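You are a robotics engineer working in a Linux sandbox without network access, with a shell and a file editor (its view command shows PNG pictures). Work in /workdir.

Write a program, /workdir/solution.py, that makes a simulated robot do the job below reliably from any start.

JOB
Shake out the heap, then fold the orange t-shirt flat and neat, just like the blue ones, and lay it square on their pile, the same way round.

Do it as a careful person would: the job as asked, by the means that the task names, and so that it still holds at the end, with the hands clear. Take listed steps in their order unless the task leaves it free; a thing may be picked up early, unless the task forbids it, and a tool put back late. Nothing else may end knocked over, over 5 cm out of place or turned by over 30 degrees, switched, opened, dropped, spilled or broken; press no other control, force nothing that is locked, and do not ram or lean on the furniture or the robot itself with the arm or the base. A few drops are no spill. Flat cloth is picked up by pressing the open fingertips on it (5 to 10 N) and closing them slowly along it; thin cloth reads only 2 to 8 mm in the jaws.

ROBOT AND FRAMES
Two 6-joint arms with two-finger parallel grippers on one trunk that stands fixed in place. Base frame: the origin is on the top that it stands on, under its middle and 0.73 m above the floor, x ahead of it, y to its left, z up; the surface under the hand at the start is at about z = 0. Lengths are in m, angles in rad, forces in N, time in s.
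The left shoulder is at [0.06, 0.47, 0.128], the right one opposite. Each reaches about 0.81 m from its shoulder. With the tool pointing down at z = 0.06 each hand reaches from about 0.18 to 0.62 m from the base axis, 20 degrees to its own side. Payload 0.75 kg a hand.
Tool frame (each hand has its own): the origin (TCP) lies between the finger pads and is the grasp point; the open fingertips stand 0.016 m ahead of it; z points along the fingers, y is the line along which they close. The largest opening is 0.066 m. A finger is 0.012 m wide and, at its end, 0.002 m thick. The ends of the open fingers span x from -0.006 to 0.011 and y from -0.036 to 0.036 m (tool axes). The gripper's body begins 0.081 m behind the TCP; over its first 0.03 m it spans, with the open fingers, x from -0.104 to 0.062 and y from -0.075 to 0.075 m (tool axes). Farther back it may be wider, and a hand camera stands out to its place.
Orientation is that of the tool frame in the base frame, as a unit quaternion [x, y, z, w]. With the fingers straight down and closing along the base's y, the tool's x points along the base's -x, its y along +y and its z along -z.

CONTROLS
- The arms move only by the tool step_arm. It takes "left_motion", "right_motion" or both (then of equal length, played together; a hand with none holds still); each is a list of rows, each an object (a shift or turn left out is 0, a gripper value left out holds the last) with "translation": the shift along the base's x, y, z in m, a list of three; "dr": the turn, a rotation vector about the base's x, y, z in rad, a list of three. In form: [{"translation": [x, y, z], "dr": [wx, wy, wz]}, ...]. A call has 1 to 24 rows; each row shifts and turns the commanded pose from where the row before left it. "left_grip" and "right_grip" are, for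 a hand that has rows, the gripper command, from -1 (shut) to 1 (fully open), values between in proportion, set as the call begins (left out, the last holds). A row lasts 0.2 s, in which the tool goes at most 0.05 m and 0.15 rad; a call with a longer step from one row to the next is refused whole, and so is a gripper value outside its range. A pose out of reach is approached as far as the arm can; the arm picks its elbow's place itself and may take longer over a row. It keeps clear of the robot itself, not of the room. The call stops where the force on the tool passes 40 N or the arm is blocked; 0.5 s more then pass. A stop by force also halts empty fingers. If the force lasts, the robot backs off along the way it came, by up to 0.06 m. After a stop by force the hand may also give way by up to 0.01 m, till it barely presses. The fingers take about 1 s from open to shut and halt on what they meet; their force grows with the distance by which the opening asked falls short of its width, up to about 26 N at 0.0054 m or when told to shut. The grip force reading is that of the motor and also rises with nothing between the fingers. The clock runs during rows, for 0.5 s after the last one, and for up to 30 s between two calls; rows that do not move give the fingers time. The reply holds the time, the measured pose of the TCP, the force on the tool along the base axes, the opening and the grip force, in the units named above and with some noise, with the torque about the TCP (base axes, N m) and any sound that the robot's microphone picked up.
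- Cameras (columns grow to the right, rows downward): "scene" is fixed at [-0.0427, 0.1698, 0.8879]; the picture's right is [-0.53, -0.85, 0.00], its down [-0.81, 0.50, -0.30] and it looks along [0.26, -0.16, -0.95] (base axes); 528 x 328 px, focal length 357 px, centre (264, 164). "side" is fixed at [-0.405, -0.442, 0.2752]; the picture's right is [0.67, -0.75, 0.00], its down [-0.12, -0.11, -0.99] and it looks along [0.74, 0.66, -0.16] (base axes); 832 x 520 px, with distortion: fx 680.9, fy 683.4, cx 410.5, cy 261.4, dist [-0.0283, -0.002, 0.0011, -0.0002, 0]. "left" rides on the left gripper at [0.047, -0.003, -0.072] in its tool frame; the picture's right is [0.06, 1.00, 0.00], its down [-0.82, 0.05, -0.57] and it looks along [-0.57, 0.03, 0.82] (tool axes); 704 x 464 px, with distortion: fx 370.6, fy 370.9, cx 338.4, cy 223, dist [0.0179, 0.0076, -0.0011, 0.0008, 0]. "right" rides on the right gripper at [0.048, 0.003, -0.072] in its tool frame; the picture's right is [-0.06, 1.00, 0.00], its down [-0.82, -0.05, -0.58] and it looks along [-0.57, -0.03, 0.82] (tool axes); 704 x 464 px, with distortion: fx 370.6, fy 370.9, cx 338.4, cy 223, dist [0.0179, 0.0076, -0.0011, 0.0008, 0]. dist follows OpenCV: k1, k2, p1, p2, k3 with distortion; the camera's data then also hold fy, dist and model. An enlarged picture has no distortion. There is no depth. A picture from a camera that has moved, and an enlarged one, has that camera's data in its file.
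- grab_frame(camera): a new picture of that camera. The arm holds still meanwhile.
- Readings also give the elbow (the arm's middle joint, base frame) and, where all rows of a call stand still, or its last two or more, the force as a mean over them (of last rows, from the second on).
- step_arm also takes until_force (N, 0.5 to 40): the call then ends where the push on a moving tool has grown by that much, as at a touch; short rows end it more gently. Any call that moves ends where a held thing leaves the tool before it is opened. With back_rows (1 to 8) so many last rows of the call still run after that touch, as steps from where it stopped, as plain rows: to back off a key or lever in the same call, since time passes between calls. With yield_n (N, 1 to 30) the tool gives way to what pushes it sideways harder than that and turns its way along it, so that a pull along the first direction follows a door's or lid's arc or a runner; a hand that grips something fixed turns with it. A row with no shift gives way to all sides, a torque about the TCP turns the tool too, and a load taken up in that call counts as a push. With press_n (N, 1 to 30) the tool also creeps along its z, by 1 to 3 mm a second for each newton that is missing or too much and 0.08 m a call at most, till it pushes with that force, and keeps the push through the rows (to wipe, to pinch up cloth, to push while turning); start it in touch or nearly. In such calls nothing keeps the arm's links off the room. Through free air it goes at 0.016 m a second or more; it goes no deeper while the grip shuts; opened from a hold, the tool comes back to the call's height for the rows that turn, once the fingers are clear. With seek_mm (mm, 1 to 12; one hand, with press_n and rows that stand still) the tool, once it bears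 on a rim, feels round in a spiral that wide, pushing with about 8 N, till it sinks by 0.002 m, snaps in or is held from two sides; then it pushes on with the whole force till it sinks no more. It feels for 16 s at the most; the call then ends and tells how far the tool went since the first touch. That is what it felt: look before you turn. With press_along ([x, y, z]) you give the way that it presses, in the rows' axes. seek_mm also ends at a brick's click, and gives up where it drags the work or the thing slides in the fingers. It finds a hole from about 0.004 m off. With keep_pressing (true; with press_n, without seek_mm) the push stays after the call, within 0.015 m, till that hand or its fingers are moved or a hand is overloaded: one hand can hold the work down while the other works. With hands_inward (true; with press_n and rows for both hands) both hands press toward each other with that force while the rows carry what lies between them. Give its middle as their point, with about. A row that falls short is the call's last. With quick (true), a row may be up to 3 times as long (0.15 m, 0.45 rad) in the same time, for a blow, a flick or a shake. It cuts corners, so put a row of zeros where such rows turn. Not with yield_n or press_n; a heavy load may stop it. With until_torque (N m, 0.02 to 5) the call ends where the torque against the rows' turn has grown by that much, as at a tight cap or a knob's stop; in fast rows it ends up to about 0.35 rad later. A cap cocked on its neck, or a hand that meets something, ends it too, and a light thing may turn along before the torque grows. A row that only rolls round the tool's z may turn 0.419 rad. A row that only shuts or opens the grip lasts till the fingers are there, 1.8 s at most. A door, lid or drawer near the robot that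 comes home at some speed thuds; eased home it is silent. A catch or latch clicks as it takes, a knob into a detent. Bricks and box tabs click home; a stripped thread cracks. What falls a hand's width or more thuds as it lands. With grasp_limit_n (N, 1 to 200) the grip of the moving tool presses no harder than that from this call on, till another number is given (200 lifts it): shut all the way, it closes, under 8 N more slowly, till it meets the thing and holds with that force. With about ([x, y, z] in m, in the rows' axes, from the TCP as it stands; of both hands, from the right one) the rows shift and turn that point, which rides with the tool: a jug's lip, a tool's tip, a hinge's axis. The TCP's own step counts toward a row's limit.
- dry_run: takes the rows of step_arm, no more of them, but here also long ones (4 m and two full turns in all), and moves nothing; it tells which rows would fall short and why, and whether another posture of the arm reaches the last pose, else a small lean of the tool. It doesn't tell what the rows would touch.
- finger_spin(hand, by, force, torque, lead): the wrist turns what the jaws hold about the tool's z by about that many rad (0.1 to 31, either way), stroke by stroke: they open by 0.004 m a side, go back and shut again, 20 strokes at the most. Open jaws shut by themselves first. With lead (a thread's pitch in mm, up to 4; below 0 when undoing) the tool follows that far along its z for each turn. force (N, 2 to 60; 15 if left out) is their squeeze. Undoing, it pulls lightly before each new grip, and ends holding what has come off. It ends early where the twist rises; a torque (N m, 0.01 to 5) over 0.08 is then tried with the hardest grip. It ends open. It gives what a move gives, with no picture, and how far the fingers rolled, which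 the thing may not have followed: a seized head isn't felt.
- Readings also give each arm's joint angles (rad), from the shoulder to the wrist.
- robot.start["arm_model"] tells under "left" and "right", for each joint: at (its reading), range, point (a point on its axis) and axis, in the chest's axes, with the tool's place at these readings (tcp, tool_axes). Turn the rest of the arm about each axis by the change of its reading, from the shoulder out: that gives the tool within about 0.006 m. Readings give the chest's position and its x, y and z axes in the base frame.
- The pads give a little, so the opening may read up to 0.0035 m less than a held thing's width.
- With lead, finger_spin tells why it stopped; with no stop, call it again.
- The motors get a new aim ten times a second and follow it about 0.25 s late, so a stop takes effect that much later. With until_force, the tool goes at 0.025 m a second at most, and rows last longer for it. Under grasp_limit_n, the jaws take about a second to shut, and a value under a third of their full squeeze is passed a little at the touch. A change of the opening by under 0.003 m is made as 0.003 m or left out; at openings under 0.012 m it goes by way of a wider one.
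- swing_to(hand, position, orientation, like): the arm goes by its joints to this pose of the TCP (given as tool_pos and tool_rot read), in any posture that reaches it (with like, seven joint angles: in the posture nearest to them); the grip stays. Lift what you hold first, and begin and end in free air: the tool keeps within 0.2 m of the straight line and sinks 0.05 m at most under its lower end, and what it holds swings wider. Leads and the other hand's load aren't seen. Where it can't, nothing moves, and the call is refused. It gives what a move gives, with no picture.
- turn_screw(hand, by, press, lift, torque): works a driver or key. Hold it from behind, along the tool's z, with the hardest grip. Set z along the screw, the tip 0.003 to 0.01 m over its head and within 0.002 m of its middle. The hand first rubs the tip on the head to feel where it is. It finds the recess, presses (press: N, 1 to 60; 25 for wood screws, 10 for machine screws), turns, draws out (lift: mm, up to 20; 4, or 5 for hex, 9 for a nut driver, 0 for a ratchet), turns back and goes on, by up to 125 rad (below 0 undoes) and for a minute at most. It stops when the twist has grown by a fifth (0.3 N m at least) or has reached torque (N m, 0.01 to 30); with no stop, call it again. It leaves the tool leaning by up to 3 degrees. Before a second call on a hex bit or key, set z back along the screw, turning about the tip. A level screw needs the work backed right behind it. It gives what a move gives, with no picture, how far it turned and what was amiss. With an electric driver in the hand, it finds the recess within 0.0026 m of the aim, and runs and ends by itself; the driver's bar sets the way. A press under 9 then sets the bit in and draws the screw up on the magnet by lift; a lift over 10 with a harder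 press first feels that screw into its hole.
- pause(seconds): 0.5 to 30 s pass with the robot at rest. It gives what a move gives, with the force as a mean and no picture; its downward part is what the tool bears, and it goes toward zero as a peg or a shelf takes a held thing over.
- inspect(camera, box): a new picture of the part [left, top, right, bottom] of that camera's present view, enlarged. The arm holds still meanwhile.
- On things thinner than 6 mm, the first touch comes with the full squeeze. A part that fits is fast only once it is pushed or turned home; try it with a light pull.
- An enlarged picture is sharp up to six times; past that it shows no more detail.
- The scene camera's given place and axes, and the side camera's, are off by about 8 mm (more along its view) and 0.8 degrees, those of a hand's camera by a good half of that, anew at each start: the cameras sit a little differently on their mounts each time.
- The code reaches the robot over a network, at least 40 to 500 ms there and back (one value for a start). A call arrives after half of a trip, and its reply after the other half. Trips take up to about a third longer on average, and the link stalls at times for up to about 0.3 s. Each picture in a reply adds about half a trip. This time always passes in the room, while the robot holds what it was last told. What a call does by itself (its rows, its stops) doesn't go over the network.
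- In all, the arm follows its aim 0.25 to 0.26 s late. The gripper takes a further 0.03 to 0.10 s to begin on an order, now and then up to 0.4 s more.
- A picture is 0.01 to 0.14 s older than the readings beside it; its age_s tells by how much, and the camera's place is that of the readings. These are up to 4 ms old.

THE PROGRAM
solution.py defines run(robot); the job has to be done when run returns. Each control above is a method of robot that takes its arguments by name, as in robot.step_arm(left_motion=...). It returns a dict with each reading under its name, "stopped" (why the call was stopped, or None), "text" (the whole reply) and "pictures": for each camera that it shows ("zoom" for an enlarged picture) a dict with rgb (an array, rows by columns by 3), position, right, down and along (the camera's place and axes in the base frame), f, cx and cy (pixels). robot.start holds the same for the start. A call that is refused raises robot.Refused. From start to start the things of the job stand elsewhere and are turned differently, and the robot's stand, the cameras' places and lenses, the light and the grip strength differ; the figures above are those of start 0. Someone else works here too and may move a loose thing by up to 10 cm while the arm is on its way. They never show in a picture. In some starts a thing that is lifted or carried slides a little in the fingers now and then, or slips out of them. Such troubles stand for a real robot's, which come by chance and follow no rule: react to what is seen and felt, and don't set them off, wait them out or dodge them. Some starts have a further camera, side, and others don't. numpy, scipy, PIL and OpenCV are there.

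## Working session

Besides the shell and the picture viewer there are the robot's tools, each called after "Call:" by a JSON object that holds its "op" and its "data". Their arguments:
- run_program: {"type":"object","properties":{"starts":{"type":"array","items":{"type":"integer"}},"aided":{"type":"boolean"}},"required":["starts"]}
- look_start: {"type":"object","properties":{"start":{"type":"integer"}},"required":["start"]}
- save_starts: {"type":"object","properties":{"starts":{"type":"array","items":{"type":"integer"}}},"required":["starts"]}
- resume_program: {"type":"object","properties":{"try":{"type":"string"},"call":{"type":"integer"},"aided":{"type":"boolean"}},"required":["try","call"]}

Start 0 reads:
time_s: 0.0
left_tool_pos: [0.4089, 0.088, 0.1535]
left_tool_rot: [0.001, 1.0, 0.005, -0.004]
left_ft_force: [0.2, -0.1, 0.3]
left_ft_torque: [0.05, 0.01, -0.02]
left_finger_gap: 0.066
left_gripper_force: 0.1
left_joint angles: [0.831, 0.609, 0.0, 0.918, 0.0, 1.628, 0.829]
left_elbow: [0.2091, 0.307, 0.3401]
right_tool_pos: [0.313, -0.1662, 0.275]
right_tool_rot: [0.0, 1.0, -0.004, -0.003]
right_ft_force: [0.9, 0.4, 1.1]
right_ft_torque: [-0.01, 0.02, -0.01]
right_finger_gap: 0.066
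right_gripper_force: 0.1
right_joint angles: [0.876, 0.148, 0.0, 1.223, 0.0, 1.78, 0.876]
right_elbow: [0.126, -0.3899, 0.416]
chest position: [0.0, -0.0001, 0.1279]
chest axes: [[1.0, 0.0, 0.0], [0.0, 1.0, 0.0], [0.0, 0.0, 1.0]]
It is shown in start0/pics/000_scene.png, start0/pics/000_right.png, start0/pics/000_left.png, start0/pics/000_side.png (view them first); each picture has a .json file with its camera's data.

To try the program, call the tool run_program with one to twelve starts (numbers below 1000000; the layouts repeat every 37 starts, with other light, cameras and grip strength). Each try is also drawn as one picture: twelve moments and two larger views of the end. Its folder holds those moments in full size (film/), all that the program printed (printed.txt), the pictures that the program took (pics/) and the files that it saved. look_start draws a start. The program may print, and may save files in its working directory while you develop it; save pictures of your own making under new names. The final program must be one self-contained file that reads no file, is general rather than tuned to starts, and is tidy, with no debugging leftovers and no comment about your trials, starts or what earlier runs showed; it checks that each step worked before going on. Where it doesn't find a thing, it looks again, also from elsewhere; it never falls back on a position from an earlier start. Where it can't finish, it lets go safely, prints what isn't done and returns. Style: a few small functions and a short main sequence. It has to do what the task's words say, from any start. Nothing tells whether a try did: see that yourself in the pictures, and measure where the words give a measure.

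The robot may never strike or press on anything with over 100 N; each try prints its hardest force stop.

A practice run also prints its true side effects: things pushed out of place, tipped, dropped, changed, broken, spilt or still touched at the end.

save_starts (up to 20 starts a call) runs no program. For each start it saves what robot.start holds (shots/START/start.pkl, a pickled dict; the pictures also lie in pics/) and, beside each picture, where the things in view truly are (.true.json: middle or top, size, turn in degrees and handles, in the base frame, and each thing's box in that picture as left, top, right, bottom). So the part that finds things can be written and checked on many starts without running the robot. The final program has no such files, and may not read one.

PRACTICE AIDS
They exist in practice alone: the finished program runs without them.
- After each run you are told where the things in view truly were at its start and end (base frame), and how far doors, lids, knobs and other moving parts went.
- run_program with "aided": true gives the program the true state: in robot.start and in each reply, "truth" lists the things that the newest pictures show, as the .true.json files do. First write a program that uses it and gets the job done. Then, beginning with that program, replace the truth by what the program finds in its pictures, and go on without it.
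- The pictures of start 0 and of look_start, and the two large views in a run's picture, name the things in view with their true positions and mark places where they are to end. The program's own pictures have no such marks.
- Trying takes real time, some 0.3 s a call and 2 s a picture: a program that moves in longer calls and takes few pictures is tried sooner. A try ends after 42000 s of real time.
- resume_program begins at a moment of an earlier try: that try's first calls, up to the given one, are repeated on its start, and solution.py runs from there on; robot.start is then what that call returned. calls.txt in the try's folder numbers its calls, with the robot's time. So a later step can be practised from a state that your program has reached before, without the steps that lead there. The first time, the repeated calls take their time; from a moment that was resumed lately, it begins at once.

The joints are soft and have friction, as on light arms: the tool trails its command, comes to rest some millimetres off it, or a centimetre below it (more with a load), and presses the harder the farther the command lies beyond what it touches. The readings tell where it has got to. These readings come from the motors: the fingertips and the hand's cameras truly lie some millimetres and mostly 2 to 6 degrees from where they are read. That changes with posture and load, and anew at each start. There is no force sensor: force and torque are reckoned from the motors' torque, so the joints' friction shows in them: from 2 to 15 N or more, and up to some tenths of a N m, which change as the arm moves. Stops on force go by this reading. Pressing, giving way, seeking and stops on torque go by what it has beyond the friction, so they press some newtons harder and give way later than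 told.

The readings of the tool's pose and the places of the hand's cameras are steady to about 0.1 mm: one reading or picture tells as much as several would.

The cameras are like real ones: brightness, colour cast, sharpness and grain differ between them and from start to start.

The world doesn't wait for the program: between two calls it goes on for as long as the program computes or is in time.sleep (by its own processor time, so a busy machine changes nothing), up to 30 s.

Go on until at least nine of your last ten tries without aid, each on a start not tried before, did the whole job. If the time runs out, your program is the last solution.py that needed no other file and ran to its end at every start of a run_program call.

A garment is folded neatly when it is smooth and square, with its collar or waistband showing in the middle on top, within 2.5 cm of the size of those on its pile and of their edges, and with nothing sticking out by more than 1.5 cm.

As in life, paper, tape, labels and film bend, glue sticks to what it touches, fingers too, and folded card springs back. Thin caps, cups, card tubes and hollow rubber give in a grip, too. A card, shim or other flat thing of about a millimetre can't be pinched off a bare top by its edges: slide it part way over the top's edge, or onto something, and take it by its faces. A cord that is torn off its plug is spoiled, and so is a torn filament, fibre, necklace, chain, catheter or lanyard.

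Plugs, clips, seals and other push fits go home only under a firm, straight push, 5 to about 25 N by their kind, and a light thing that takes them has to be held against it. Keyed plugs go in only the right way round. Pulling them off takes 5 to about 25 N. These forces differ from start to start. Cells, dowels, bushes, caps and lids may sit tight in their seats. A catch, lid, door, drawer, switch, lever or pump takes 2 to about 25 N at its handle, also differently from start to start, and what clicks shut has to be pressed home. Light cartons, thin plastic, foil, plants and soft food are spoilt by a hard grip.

```bash
cd /workdir; ls -laR . | head -50; nproc; free -g; python3 -c "import numpy, scipy, cv2, PIL, sys; print(sys.version, numpy.__version__, scipy.__version__, cv2.__version__)"; for f in start0/pics/*.json; do echo $f; cat $f; echo; done
```

```text
.:
total 16
drwxr-xr-x  4 agent agent 4096 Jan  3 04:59 .
drwxr-xr-x 22 root  root  4096 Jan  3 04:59 ..
drwxr-xr-x  2 agent agent 4096 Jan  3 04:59 pics
drwxr-xr-x  3 agent agent 4096 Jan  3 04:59 start0

./pics:
total 8
drwxr-xr-x 2 agent agent 4096 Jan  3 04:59 .
drwxr-xr-x 4 agent agent 4096 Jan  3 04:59 ..

./start0:
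total 12
drwxr-xr-x 3 agent agent 4096 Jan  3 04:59 .
drwxr-xr-x 4 agent agent 4096 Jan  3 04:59 ..
drwxr-xr-x 2 agent agent 4096 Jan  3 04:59 pics

./start0/pics:
total 1744
drwxr-xr-x 2 agent agent   4096 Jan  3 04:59 .
drwxr-xr-x 3 agent agent   4096 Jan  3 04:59 ..
-rw-r--r-- 1 agent agent    274 Jan  1  1970 000_left.json
-rw-r--r-- 1 agent agent 406326 Jan  1  1970 000_left.png
-rw-r--r-- 1 agent agent    279 Jan  1  1970 000_right.json
-rw-r--r-- 1 agent agent 424150 Jan  1  1970 000_right.png
-rw-r--r-- 1 agent agent    200 Jan  1  1970 000_scene.json
-rw-r--r-- 1 agent agent 263891 Jan  1  1970 000_scene.png
-rw-r--r-- 1 agent agent    276 Jan  1  1970 000_side.json
-rw-r--r-- 1 agent agent 657102 Jan  1  1970 000_side.png
2
               total        used        free      shared  buff/cache   available
Mem:               3           0           3           0           0           3
Swap:              0           0           0
3.13.15 (main, Aug  5 2026, 12:25:43) [GCC 15.3.0] 2.3.5 1.16.1 4.12.0
start0/pics/000_left.json
{"position": [0.3616, 0.0837, 0.2249], "right": [-0.0568, 0.9983, 0.0109], "down": [0.823, 0.0407, 0.5665], "along": [0.5652, 0.0412, -0.824], "f": 370.6, "cx": 338.4, "cy": 223.0, "fy": 370.9, "dist": [0.0179, 0.0076, -0.0011, 0.0008, 0], "model": "radial", "age_s": 0.032}
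start0/pics/000_right.json
{"position": [0.2657, -0.1647, 0.3479], "right": [0.0607, 0.9981, -0.0096], "down": [0.8212, -0.0445, 0.5688], "along": [0.5673, -0.0424, -0.8224], "f": 370.6, "cx": 338.4, "cy": 223.0, "fy": 370.9, "dist": [0.0179, 0.0076, -0.0011, 0.0008, 0], "model": "radial", "age_s": 0.024}
start0/pics/000_scene.json
{"position": [-0.0427, 0.1698, 0.8879], "right": [-0.5269, -0.8499, 0.0], "down": [-0.8096, 0.5019, -0.3045], "along": [0.2588, -0.1604, -0.9525], "f": 356.8, "cx": 264.0, "cy": 164.0, "age_s": 0.049}
start0/pics/000_side.json
{"position": [-0.405, -0.442, 0.2752], "right": [0.6651, -0.7467, 0.0], "down": [-0.1212, -0.108, -0.9867], "along": [0.7368, 0.6563, -0.1623], "f": 680.9, "cx": 410.5, "cy": 261.4, "fy": 683.4, "dist": [-0.0283, -0.002, 0.0011, -0.0002, 0], "model": "radial", "age_s": 0.031}
```

View /workdir/start0/pics/000_scene.png

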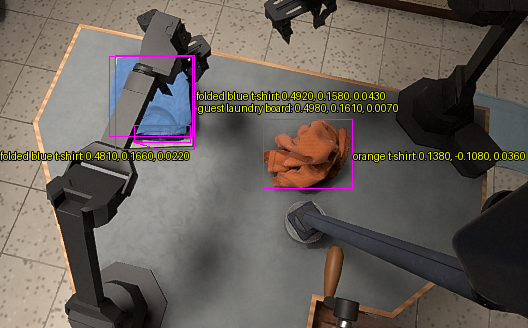

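View /workdir/start0/pics/000_right.png

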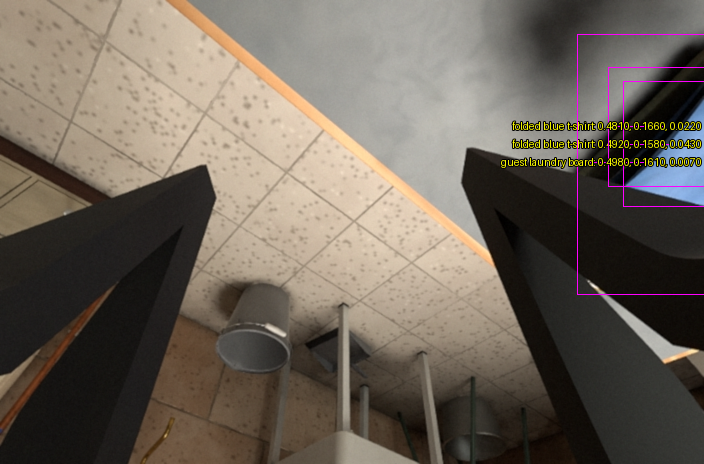

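View /workdir/start0/pics/000_left.png

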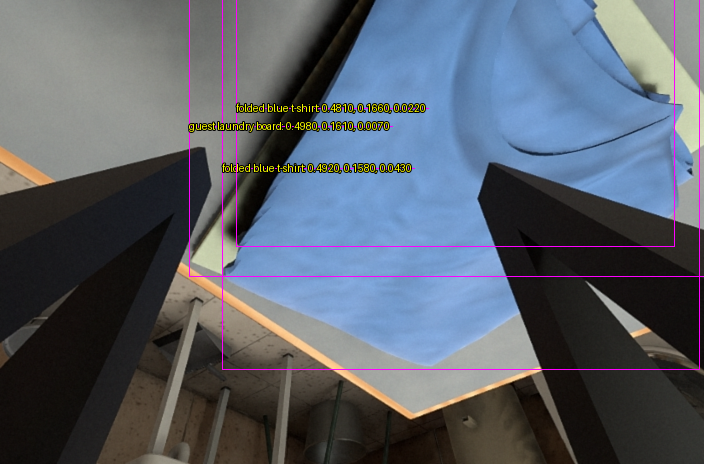

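View /workdir/start0/pics/000_side.png

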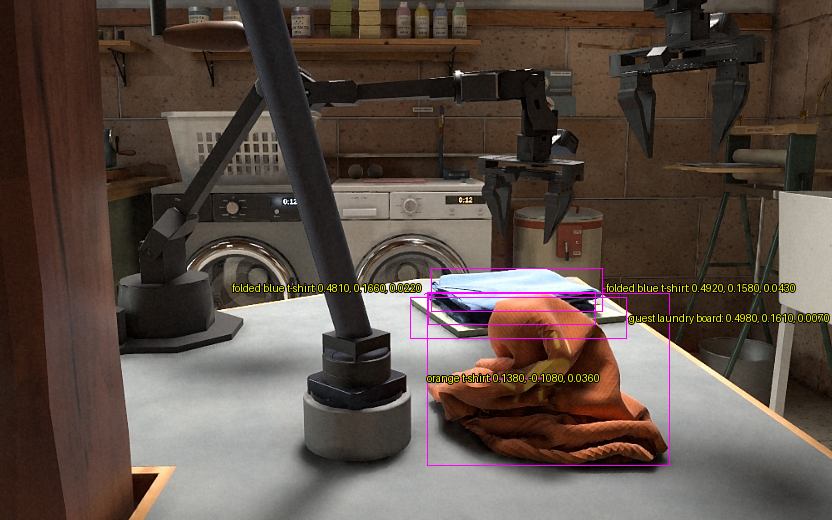

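Call:
{"op": "save_starts", "data": {"starts": [0,1,2,3,4,5,6,7,8,9,10,11,12,13,14,15,16,17,18,19]}}

```text
shots/0: start.pkl, pics/000_scene.true.json, pics/000_right.true.json, pics/000_left.true.json, pics/000_side.true.json
shots/1: start.pkl, pics/000_scene.true.json, pics/000_right.true.json, pics/000_left.true.json, pics/000_side.true.json
shots/2: start.pkl, pics/000_scene.true.json, pics/000_right.true.json, pics/000_left.true.json, pics/000_side.true.json
shots/3: start.pkl, pics/000_scene.true.json, pics/000_right.true.json, pics/000_left.true.json, pics/000_side.true.json
shots/4: start.pkl, pics/000_scene.true.json, pics/000_right.true.json, pics/000_left.true.json, pics/000_side.true.json
shots/5: start.pkl, pics/000_scene.true.json, pics/000_right.true.json, pics/000_left.true.json, pics/000_side.true.json
shots/6: start.pkl, pics/000_scene.true.json, pics/000_right.true.json, pics/000_left.true.json, pics/000_side.true.json
shots/7: start.pkl, pics/000_scene.true.json, pics/000_right.true.json, pics/000_left.true.json, pics/000_side.true.json
shots/8: start.pkl, pics/000_scene.true.json, pics/000_right.true.json, pics/000_left.true.json, pics/000_side.true.json
shots/9: start.pkl, pics/000_scene.true.json, pics/000_right.true.json, pics/000_left.true.json, pics/000_side.true.json
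shots/10: start.pkl, pics/000_scene.true.json, pics/000_right.true.json, pics/000_left.true.json, pics/000_side.true.json
shots/11: start.pkl, pics/000_scene.true.json, pics/000_right.true.json, pics/000_left.true.json, pics/000_side.true.json
shots/12: start.pkl, pics/000_scene.true.json, pics/000_right.true.json, pics/000_left.true.json, pics/000_side.true.json
shots/13: start.pkl, pics/000_scene.true.json, pics/000_right.true.json, pics/000_left.true.json, pics/000_side.true.json
shots/14: start.pkl, pics/000_scene.true.json, pics/000_right.true.json, pics/000_left.true.json, pics/000_side.true.json
shots/15: start.pkl, pics/000_scene.true.json, pics/000_right.true.json, pics/000_left.true.json, pics/000_side.true.json
shots/16: start.pkl, pics/000_scene.true.json, pics/000_right.true.json, pics/000_left.true.json, pics/000_side.true.json
shots/17: start.pkl, pics/000_scene.true.json, pics/000_right.true.json, pics/000_left.true.json, pics/000_side.true.json
shots/18: start.pkl, pics/000_scene.true.json, pics/000_right.true.json, pics/000_left.true.json, pics/000_side.true.json
shots/19: start.pkl, pics/000_scene.true.json, pics/000_right.true.json, pics/000_left.true.json, pics/000_side.true.json
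```

```bash
cd /workdir; ls shots/0 shots/0/pics; cat shots/0/pics/000_scene.true.json; echo; python3 -c "
import pickle,numpy as np
np.set_printoptions(precision=4,suppress=True)
d=pickle.load(open('shots/0/start.pkl','rb'))
for k,v in d.items():
    if k=='pictures':
        for c,p in v.items(): print(c,{a:(b.shape if hasattr(b,'shape') and b.ndim>1 else b) for a,b in p.items()})
    else: print(k,v)
"
python3 -c "
import pickle,numpy as np,cv2
ims=[]
for s in range(20):
    d=pickle.load(open(f'shots/{s}/start.pkl','rb'))
    p=d['pictures']['scene']
    print(s,list(d['pictures']),p['rgb'].shape,p['position'],p['right'],p['along'],p['f'])
    im=cv2.resize(p['rgb'][:,:,::-1],(528,328)).copy(); cv2.putText(im,str(s),(5,20),0,0.7,(0,255,255),2); ims.append(im)
cv2.imwrite('pics/m0.png',np.vstack([np.hstack(ims[i*3:i*3+3]) for i in range(4)]))
cv2.imwrite('pics/m1.png',np.vstack([np.hstack(ims[11+i*3:11+i*3+3]) for i in range(3)]))
"
```

```text
shots/0:
pics
start.pkl

shots/0/pics:
000_left.json
000_left.png
000_left.true.json
000_right.json
000_right.png
000_right.true.json
000_scene.json
000_scene.png
000_scene.true.json
000_side.json
000_side.png
000_side.true.json
{"time_s": 0.0, "things": [{"name": "orange t-shirt", "centre": [0.138, -0.108, 0.036], "corners": [[0.084, -0.191, 0.01], [0.15, -0.235, 0.011], [0.212, -0.014, 0.006], [0.117, 0.015, 0.017]], "top_z": 0.13, "own_corners": [[0.186, -0.167, 0.002], [0.117, -0.121, 0.002], [0.201, -0.022, 0.001], [0.121, -0.205, 0.001]], "lies_open": 0.17, "neck": [0.114, -0.001, 0.001], "box": [263, 119, 352, 188]}, {"name": "folded blue t-shirt", "centre": [0.492, 0.158, 0.043], "size": [0.215, 0.244, 0.021], "yaw": 62.0, "tilt": 0, "foot_top_z": [0.033, 0.053], "box": [109, 56, 192, 136]}, {"name": "folded blue t-shirt",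 "centre": [0.481, 0.166, 0.022], "size": [0.215, 0.244, 0.021], "yaw": 59.0, "tilt": 0, "foot_top_z": [0.01, 0.034], "box": [134, 125, 190, 142]}, {"name": "guest laundry board", "centre": [0.498, 0.161, 0.007], "size": [0.22, 0.28, 0.013], "yaw": 60.0, "tilt": 0, "foot_top_z": [0.0, 0.013], "box": [115, 55, 194, 149]}]}
stopped None
text time_s: 0.0
left_tool_pos: [0.4089, 0.088, 0.1535]
left_tool_rot: [0.001, 1.0, 0.005, -0.004]
left_ft_force: [0.2, -0.1, 0.3]
left_ft_torque: [0.05, 0.01, -0.02]
left_finger_gap: 0.066
left_gripper_force: 0.1
left_joint angles: [0.831, 0.609, 0.0, 0.918, 0.0, 1.628, 0.829]
left_elbow: [0.2091, 0.307, 0.3401]
right_tool_pos: [0.313, -0.1662, 0.275]
right_tool_rot: [0.0, 1.0, -0.004, -0.003]
right_ft_force: [0.9, 0.4, 1.1]
right_ft_torque: [-0.01, 0.02, -0.01]
right_finger_gap: 0.066
right_gripper_force: 0.1
right_joint angles: [0.876, 0.148, 0.0, 1.223, 0.0, 1.78, 0.876]
right_elbow: [0.126, -0.3899, 0.416]
chest position: [0.0, -0.0001, 0.1279]
chest axes: [[1.0, 0.0, 0.0], [0.0, 1.0, 0.0], [0.0, 0.0, 1.0]]
time_s 0.0
left_tool_pos [0.4089, 0.088, 0.1535]
left_tool_rot [0.001, 1.0, 0.005, -0.004]
left_ft_force [0.2, -0.1, 0.3]
left_ft_torque [0.05, 0.01, -0.02]
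left_finger_gap 0.066
left_gripper_force 0.1
left_joint angles [0.831, 0.609, 0.0, 0.918, 0.0, 1.628, 0.829]
left_elbow [0.2091, 0.307, 0.3401]
right_tool_pos [0.313, -0.1662, 0.275]
right_tool_rot [0.0, 1.0, -0.004, -0.003]
right_ft_force [0.9, 0.4, 1.1]
right_ft_torque [-0.01, 0.02, -0.01]
right_finger_gap 0.066
right_gripper_force 0.1
right_joint angles [0.876, 0.148, 0.0, 1.223, 0.0, 1.78, 0.876]
right_elbow [0.126, -0.3899, 0.416]
chest position [0.0, -0.0001, 0.1279]
chest axes [[1.0, 0.0, 0.0], [0.0, 1.0, 0.0], [0.0, 0.0, 1.0]]
scene {'position': array([-0.0427,  0.1698,  0.8879]), 'right': array([-0.5269, -0.8499,  0.    ]), 'down': array([-0.8096,  0.5019, -0.3045]), 'along': array([ 0.2588, -0.1604, -0.9525]), 'f': 356.8, 'cx': 264.0, 'cy': 164.0, 'age_s': 0.049, 'rgb': (328, 528, 3)}
right {'position': array([ 0.2657, -0.1647,  0.3479]), 'right': array([ 0.0607,  0.9981, -0.0096]), 'down': array([ 0.8212, -0.0445,  0.5688]), 'along': array([ 0.5673, -0.0424, -0.8224]), 'f': 370.6, 'cx': 338.4, 'cy': 223.0, 'fy': 370.9, 'dist': array([ 0.0179,  0.0076, -0.0011,  0.0008,  0.    ]), 'model': 'radial', 'age_s': 0.024, 'rgb': (464, 704, 3)}
left {'position': array([0.3616, 0.0837, 0.2249]), 'right': array([-0.0568,  0.9983,  0.0109]), 'down': array([0.823 , 0.0407, 0.5665]), 'along': array([ 0.5652,  0.0412, -0.824 ]), 'f': 370.6, 'cx': 338.4, 'cy': 223.0, 'fy': 370.9, 'dist': array([ 0.0179,  0.0076, -0.0011,  0.0008,  0.    ]), 'model': 'radial', 'age_s': 0.032, 'rgb': (464, 704, 3)}
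side {'position': array([-0.405 , -0.442 ,  0.2752]), 'right': array([ 0.6651, -0.7467,  0.    ]), 'down': array([-0.1212, -0.108 , -0.9867]), 'along': array([ 0.7368,  0.6563, -0.1623]), 'f': 680.9, 'cx': 410.5, 'cy': 261.4, 'fy': 683.4, 'dist': array([-0.0283, -0.002 ,  0.0011, -0.0002,  0.    ]), 'model': 'radial', 'age_s': 0.031, 'rgb': (520, 832, 3)}
arm_model {'left': {'at': [0.8306, 0.60842, 0.0, 0.91874, 0.0007, 1.62857, 0.82851], 'range': [[-3.05433, 3.05433], [-1.81514, 1.22173], [0.0, 0.0], [0.03491, 3.10669], [-3.05433, 3.05433], [-1.8326, 2.19911], [-3.05433, 3.05433]], 'point': [[0.06, 0.47, -0.048], [0.06, 0.47, 0.0], [0.06, 0.47, 0.0], [0.2086, 0.3073, 0.2122], [0.3434, 0.1598, 0.2209], [0.4108, 0.086, 0.2252], [0.4097, 0.0871, 0.1205]], 'axis': [[0.0, 0.0, -1.0], [0.7383, 0.6744, 0.0], [0.0, 0.0, 0.0], [0.7383, 0.6744, 0.0], [-0.6738, 0.7376, -0.0436], [0.7383, 0.6744, -0.0007], [0.0101, -0.01, 0.9999]], 'slides': [False, False, False, False, False, False, False], 'tcp': [0.4088, 0.088, 0.0255], 'tool_axes': [[-1.0, 0.0013, 0.0093], [0.0014, 0.9999, 0.01], [-0.0093, 0.01, -0.9999]]}, 'right': {'at': [0.87668, 0.14905, 0.0, 1.22417, 0.0, 1.78006, 0.87546], 'range': [[-3.05433, 3.05433], [-1.81514, 1.22173], [0.0, 0.0], [0.03491, 3.10669], [-3.05433, 3.05433], [-1.8326, 2.19911], [-3.05433, 3.05433]], 'point': [[0.06, -0.47, -0.048], [0.06, -0.47, 0.0], [0.06, -0.47, 0.0], [0.1262, -0.3905, 0.2879], [0.2516, -0.2398, 0.3271], [0.3143, -0.1644, 0.3467], [0.3136, -0.1653, 0.242]], 'axis': [[0.0, 0.0, 1.0], [-0.7686, 0.6397, 0.0], [0.0, 0.0, 0.0], [-0.7686, 0.6397, 0.0], [0.6272, 0.7537, 0.1962], [-0.7686, 0.6397, 0.0], [-0.0075, -0.009, -0.9999]], 'slides': [False, False, False, False, False, False, False], 'tcp': [0.3129, -0.1662, 0.147], 'tool_axes': [[-1.0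, -0.0004, 0.0067], [-0.0005, 1.0, -0.009], [-0.0067, -0.009, -0.9999]]}}
0 ['scene', 'right', 'left', 'side'] (328, 528, 3) [-0.0427  0.1698  0.8879] [-0.5269 -0.8499  0.    ] [ 0.2588 -0.1604 -0.9525] 356.8
1 ['scene', 'right', 'left', 'side'] (328, 528, 3) [ 0.0199 -0.0839  0.9239] [ 0.3412 -0.94    0.    ] [ 0.1636  0.0594 -0.9847] 418.8
2 ['scene', 'right', 'left', 'side'] (328, 528, 3) [-0.0758  0.1472  0.8552] [-0.0322 -0.9995  0.    ] [ 0.3047 -0.0098 -0.9524] 416.9
3 ['scene', 'right', 'left', 'side'] (328, 528, 3) [-8.000e-04  3.950e-02  8.978e-01] [ 0.4123 -0.9111  0.    ] [ 0.2279  0.1031 -0.9682] 335.9
4 ['scene', 'right', 'left', 'side'] (328, 528, 3) [0.1682 0.0906 0.9345] [-0.9143  0.4051  0.    ] [-0.0766 -0.1729 -0.9819] 450.6
5 ['scene', 'right', 'left', 'side'] (328, 528, 3) [0.143  0.1185 0.9421] [0.9997 0.0237 0.    ] [-0.0023  0.0969 -0.9953] 450.6
6 ['scene', 'right', 'left', 'side'] (328, 528, 3) [0.0035 0.1229 0.9033] [ 0.2575 -0.9663  0.    ] [ 0.2158  0.0575 -0.9748] 327.1
7 ['scene', 'right', 'left', 'side'] (328, 528, 3) [0.0881 0.0481 0.8992] [ 0.5391 -0.8423  0.    ] [ 0.0917  0.0587 -0.9941] 334.6
8 ['scene', 'right', 'left', 'side'] (328, 528, 3) [0.0587 0.0403 0.9054] [ 0.4892 -0.8722  0.    ] [ 0.1298  0.0728 -0.9889] 328.5
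9 ['scene', 'right', 'left', 'side'] (328, 528, 3) [-0.0617 -0.1006  0.9218] [ 0.0488 -0.9988  0.    ] [ 0.2787  0.0136 -0.9603] 450.6
10 ['scene', 'right', 'left', 'side'] (328, 528, 3) [0.0284 0.1616 0.8683] [-0.2074 -0.9783  0.    ] [ 0.1436 -0.0304 -0.9892] 450.6
11 ['scene', 'right', 'left', 'side'] (328, 528, 3) [0.1092 0.0308 0.8834] [ 0.9963 -0.0856  0.    ] [ 0.0131  0.1528 -0.9882] 450.6
12 ['scene', 'right', 'left', 'side'] (328, 528, 3) [ 0.0083 -0.0462  0.9114] [-0.0859 -0.9963  0.    ] [ 0.1232 -0.0106 -0.9923] 358.4
13 ['scene', 'right', 'left', 'side'] (328, 528, 3) [0.0194 0.1472 0.874 ] [-0.1256 -0.9921  0.    ] [ 0.1642 -0.0208 -0.9862] 437.5
14 ['scene', 'right', 'left', 'side'] (328, 528, 3) [0.1663 0.0202 0.9405] [0.9896 0.1438 0.    ] [-0.023   0.1584 -0.9871] 450.6
15 ['scene', 'right', 'left', 'side'] (328, 528, 3) [0.2039 0.0183 0.9417] [0.9492 0.3146 0.    ] [-0.0504  0.152  -0.9871] 450.6
16 ['scene', 'right', 'left', 'side'] (328, 528, 3) [-0.0403  0.098   0.8891] [ 0.2793 -0.9602  0.    ] [ 0.244   0.071  -0.9672] 356.8
17 ['scene', 'right', 'left', 'side'] (328, 528, 3) [-0.0475  0.0226  0.9207] [-0.2522 -0.9677  0.    ] [ 0.2033 -0.053  -0.9777] 344.5
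18 ['scene', 'right', 'left', 'side'] (328, 528, 3) [0.133  0.064  0.9043] [0.9941 0.1086 0.    ] [-0.0179  0.164  -0.9863] 445.3
19 ['scene', 'right', 'left', 'side'] (328, 528, 3) [-0.0274  0.2541  0.8552] [-0.8565 -0.5161  0.    ] [ 0.2182 -0.3621 -0.9062] 450.6
```

View /workdir/pics/m0.png

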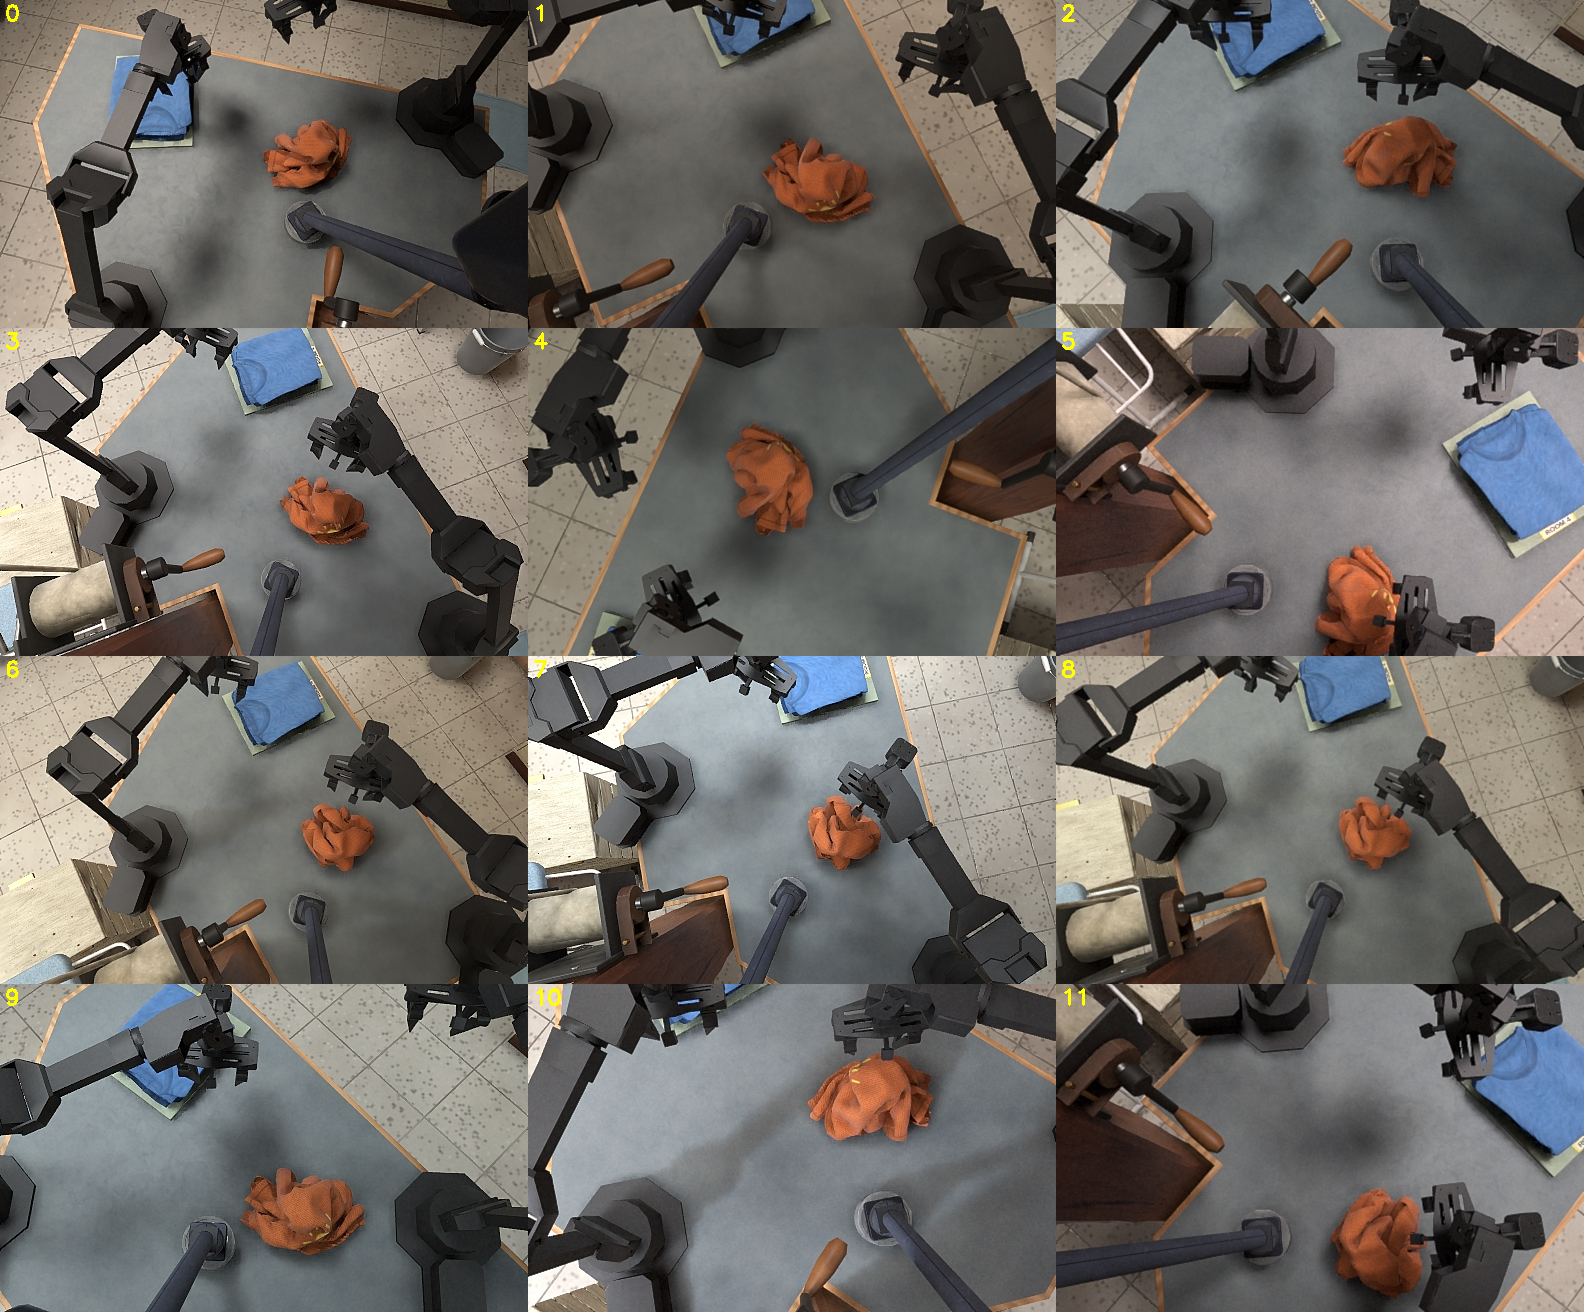

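View /workdir/pics/m1.png

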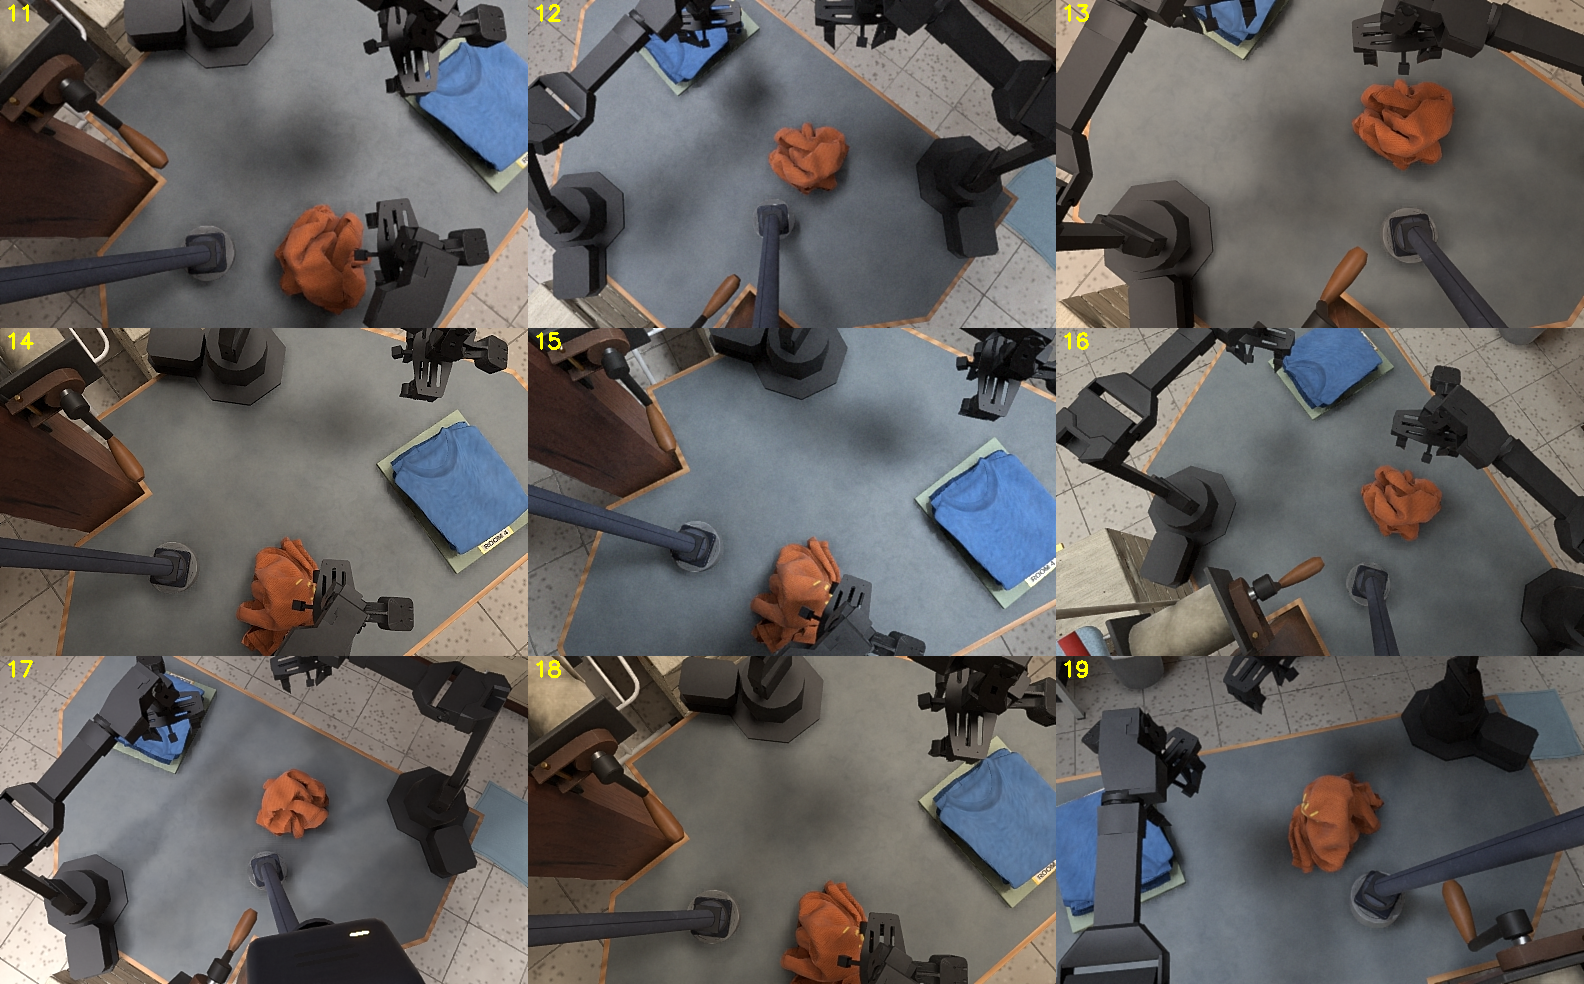

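Call:
{"op": "save_starts", "data": {"starts": [20,21,22,23,24,25,26,27,28,29,30,31,32,33,34,35,36,37,38,39]}}

```text
shots/20: start.pkl, pics/000_scene.true.json, pics/000_right.true.json, pics/000_left.true.json, pics/000_side.true.json
shots/21: start.pkl, pics/000_scene.true.json, pics/000_right.true.json, pics/000_left.true.json, pics/000_side.true.json
shots/22: start.pkl, pics/000_scene.true.json, pics/000_right.true.json, pics/000_left.true.json, pics/000_side.true.json
shots/23: start.pkl, pics/000_scene.true.json, pics/000_right.true.json, pics/000_left.true.json, pics/000_side.true.json
shots/24: start.pkl, pics/000_scene.true.json, pics/000_right.true.json, pics/000_left.true.json, pics/000_side.true.json
shots/25: start.pkl, pics/000_scene.true.json, pics/000_right.true.json, pics/000_left.true.json, pics/000_side.true.json
shots/26: start.pkl, pics/000_scene.true.json, pics/000_right.true.json, pics/000_left.true.json, pics/000_side.true.json
shots/27: start.pkl, pics/000_scene.true.json, pics/000_right.true.json, pics/000_left.true.json, pics/000_side.true.json
shots/28: start.pkl, pics/000_scene.true.json, pics/000_right.true.json, pics/000_left.true.json, pics/000_side.true.json
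shots/29: start.pkl, pics/000_scene.true.json, pics/000_right.true.json, pics/000_left.true.json, pics/000_side.true.json
shots/30: start.pkl, pics/000_scene.true.json, pics/000_right.true.json, pics/000_left.true.json, pics/000_side.true.json
shots/31: start.pkl, pics/000_scene.true.json, pics/000_right.true.json, pics/000_left.true.json, pics/000_side.true.json
shots/32: start.pkl, pics/000_scene.true.json, pics/000_right.true.json, pics/000_left.true.json, pics/000_side.true.json
shots/33: start.pkl, pics/000_scene.true.json, pics/000_right.true.json, pics/000_left.true.json, pics/000_side.true.json
shots/34: start.pkl, pics/000_scene.true.json, pics/000_right.true.json, pics/000_left.true.json, pics/000_side.true.json
shots/35: start.pkl, pics/000_scene.true.json, pics/000_right.true.json, pics/000_left.true.json, pics/000_side.true.json
shots/36: start.pkl, pics/000_scene.true.json, pics/000_right.true.json, pics/000_left.true.json, pics/000_side.true.json
shots/37: start.pkl, pics/000_scene.true.json, pics/000_right.true.json, pics/000_left.true.json, pics/000_side.true.json
shots/38: start.pkl, pics/000_scene.true.json, pics/000_right.true.json, pics/000_left.true.json, pics/000_side.true.json
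shots/39: start.pkl, pics/000_scene.true.json, pics/000_right.true.json, pics/000_left.true.json, pics/000_side.true.json
```

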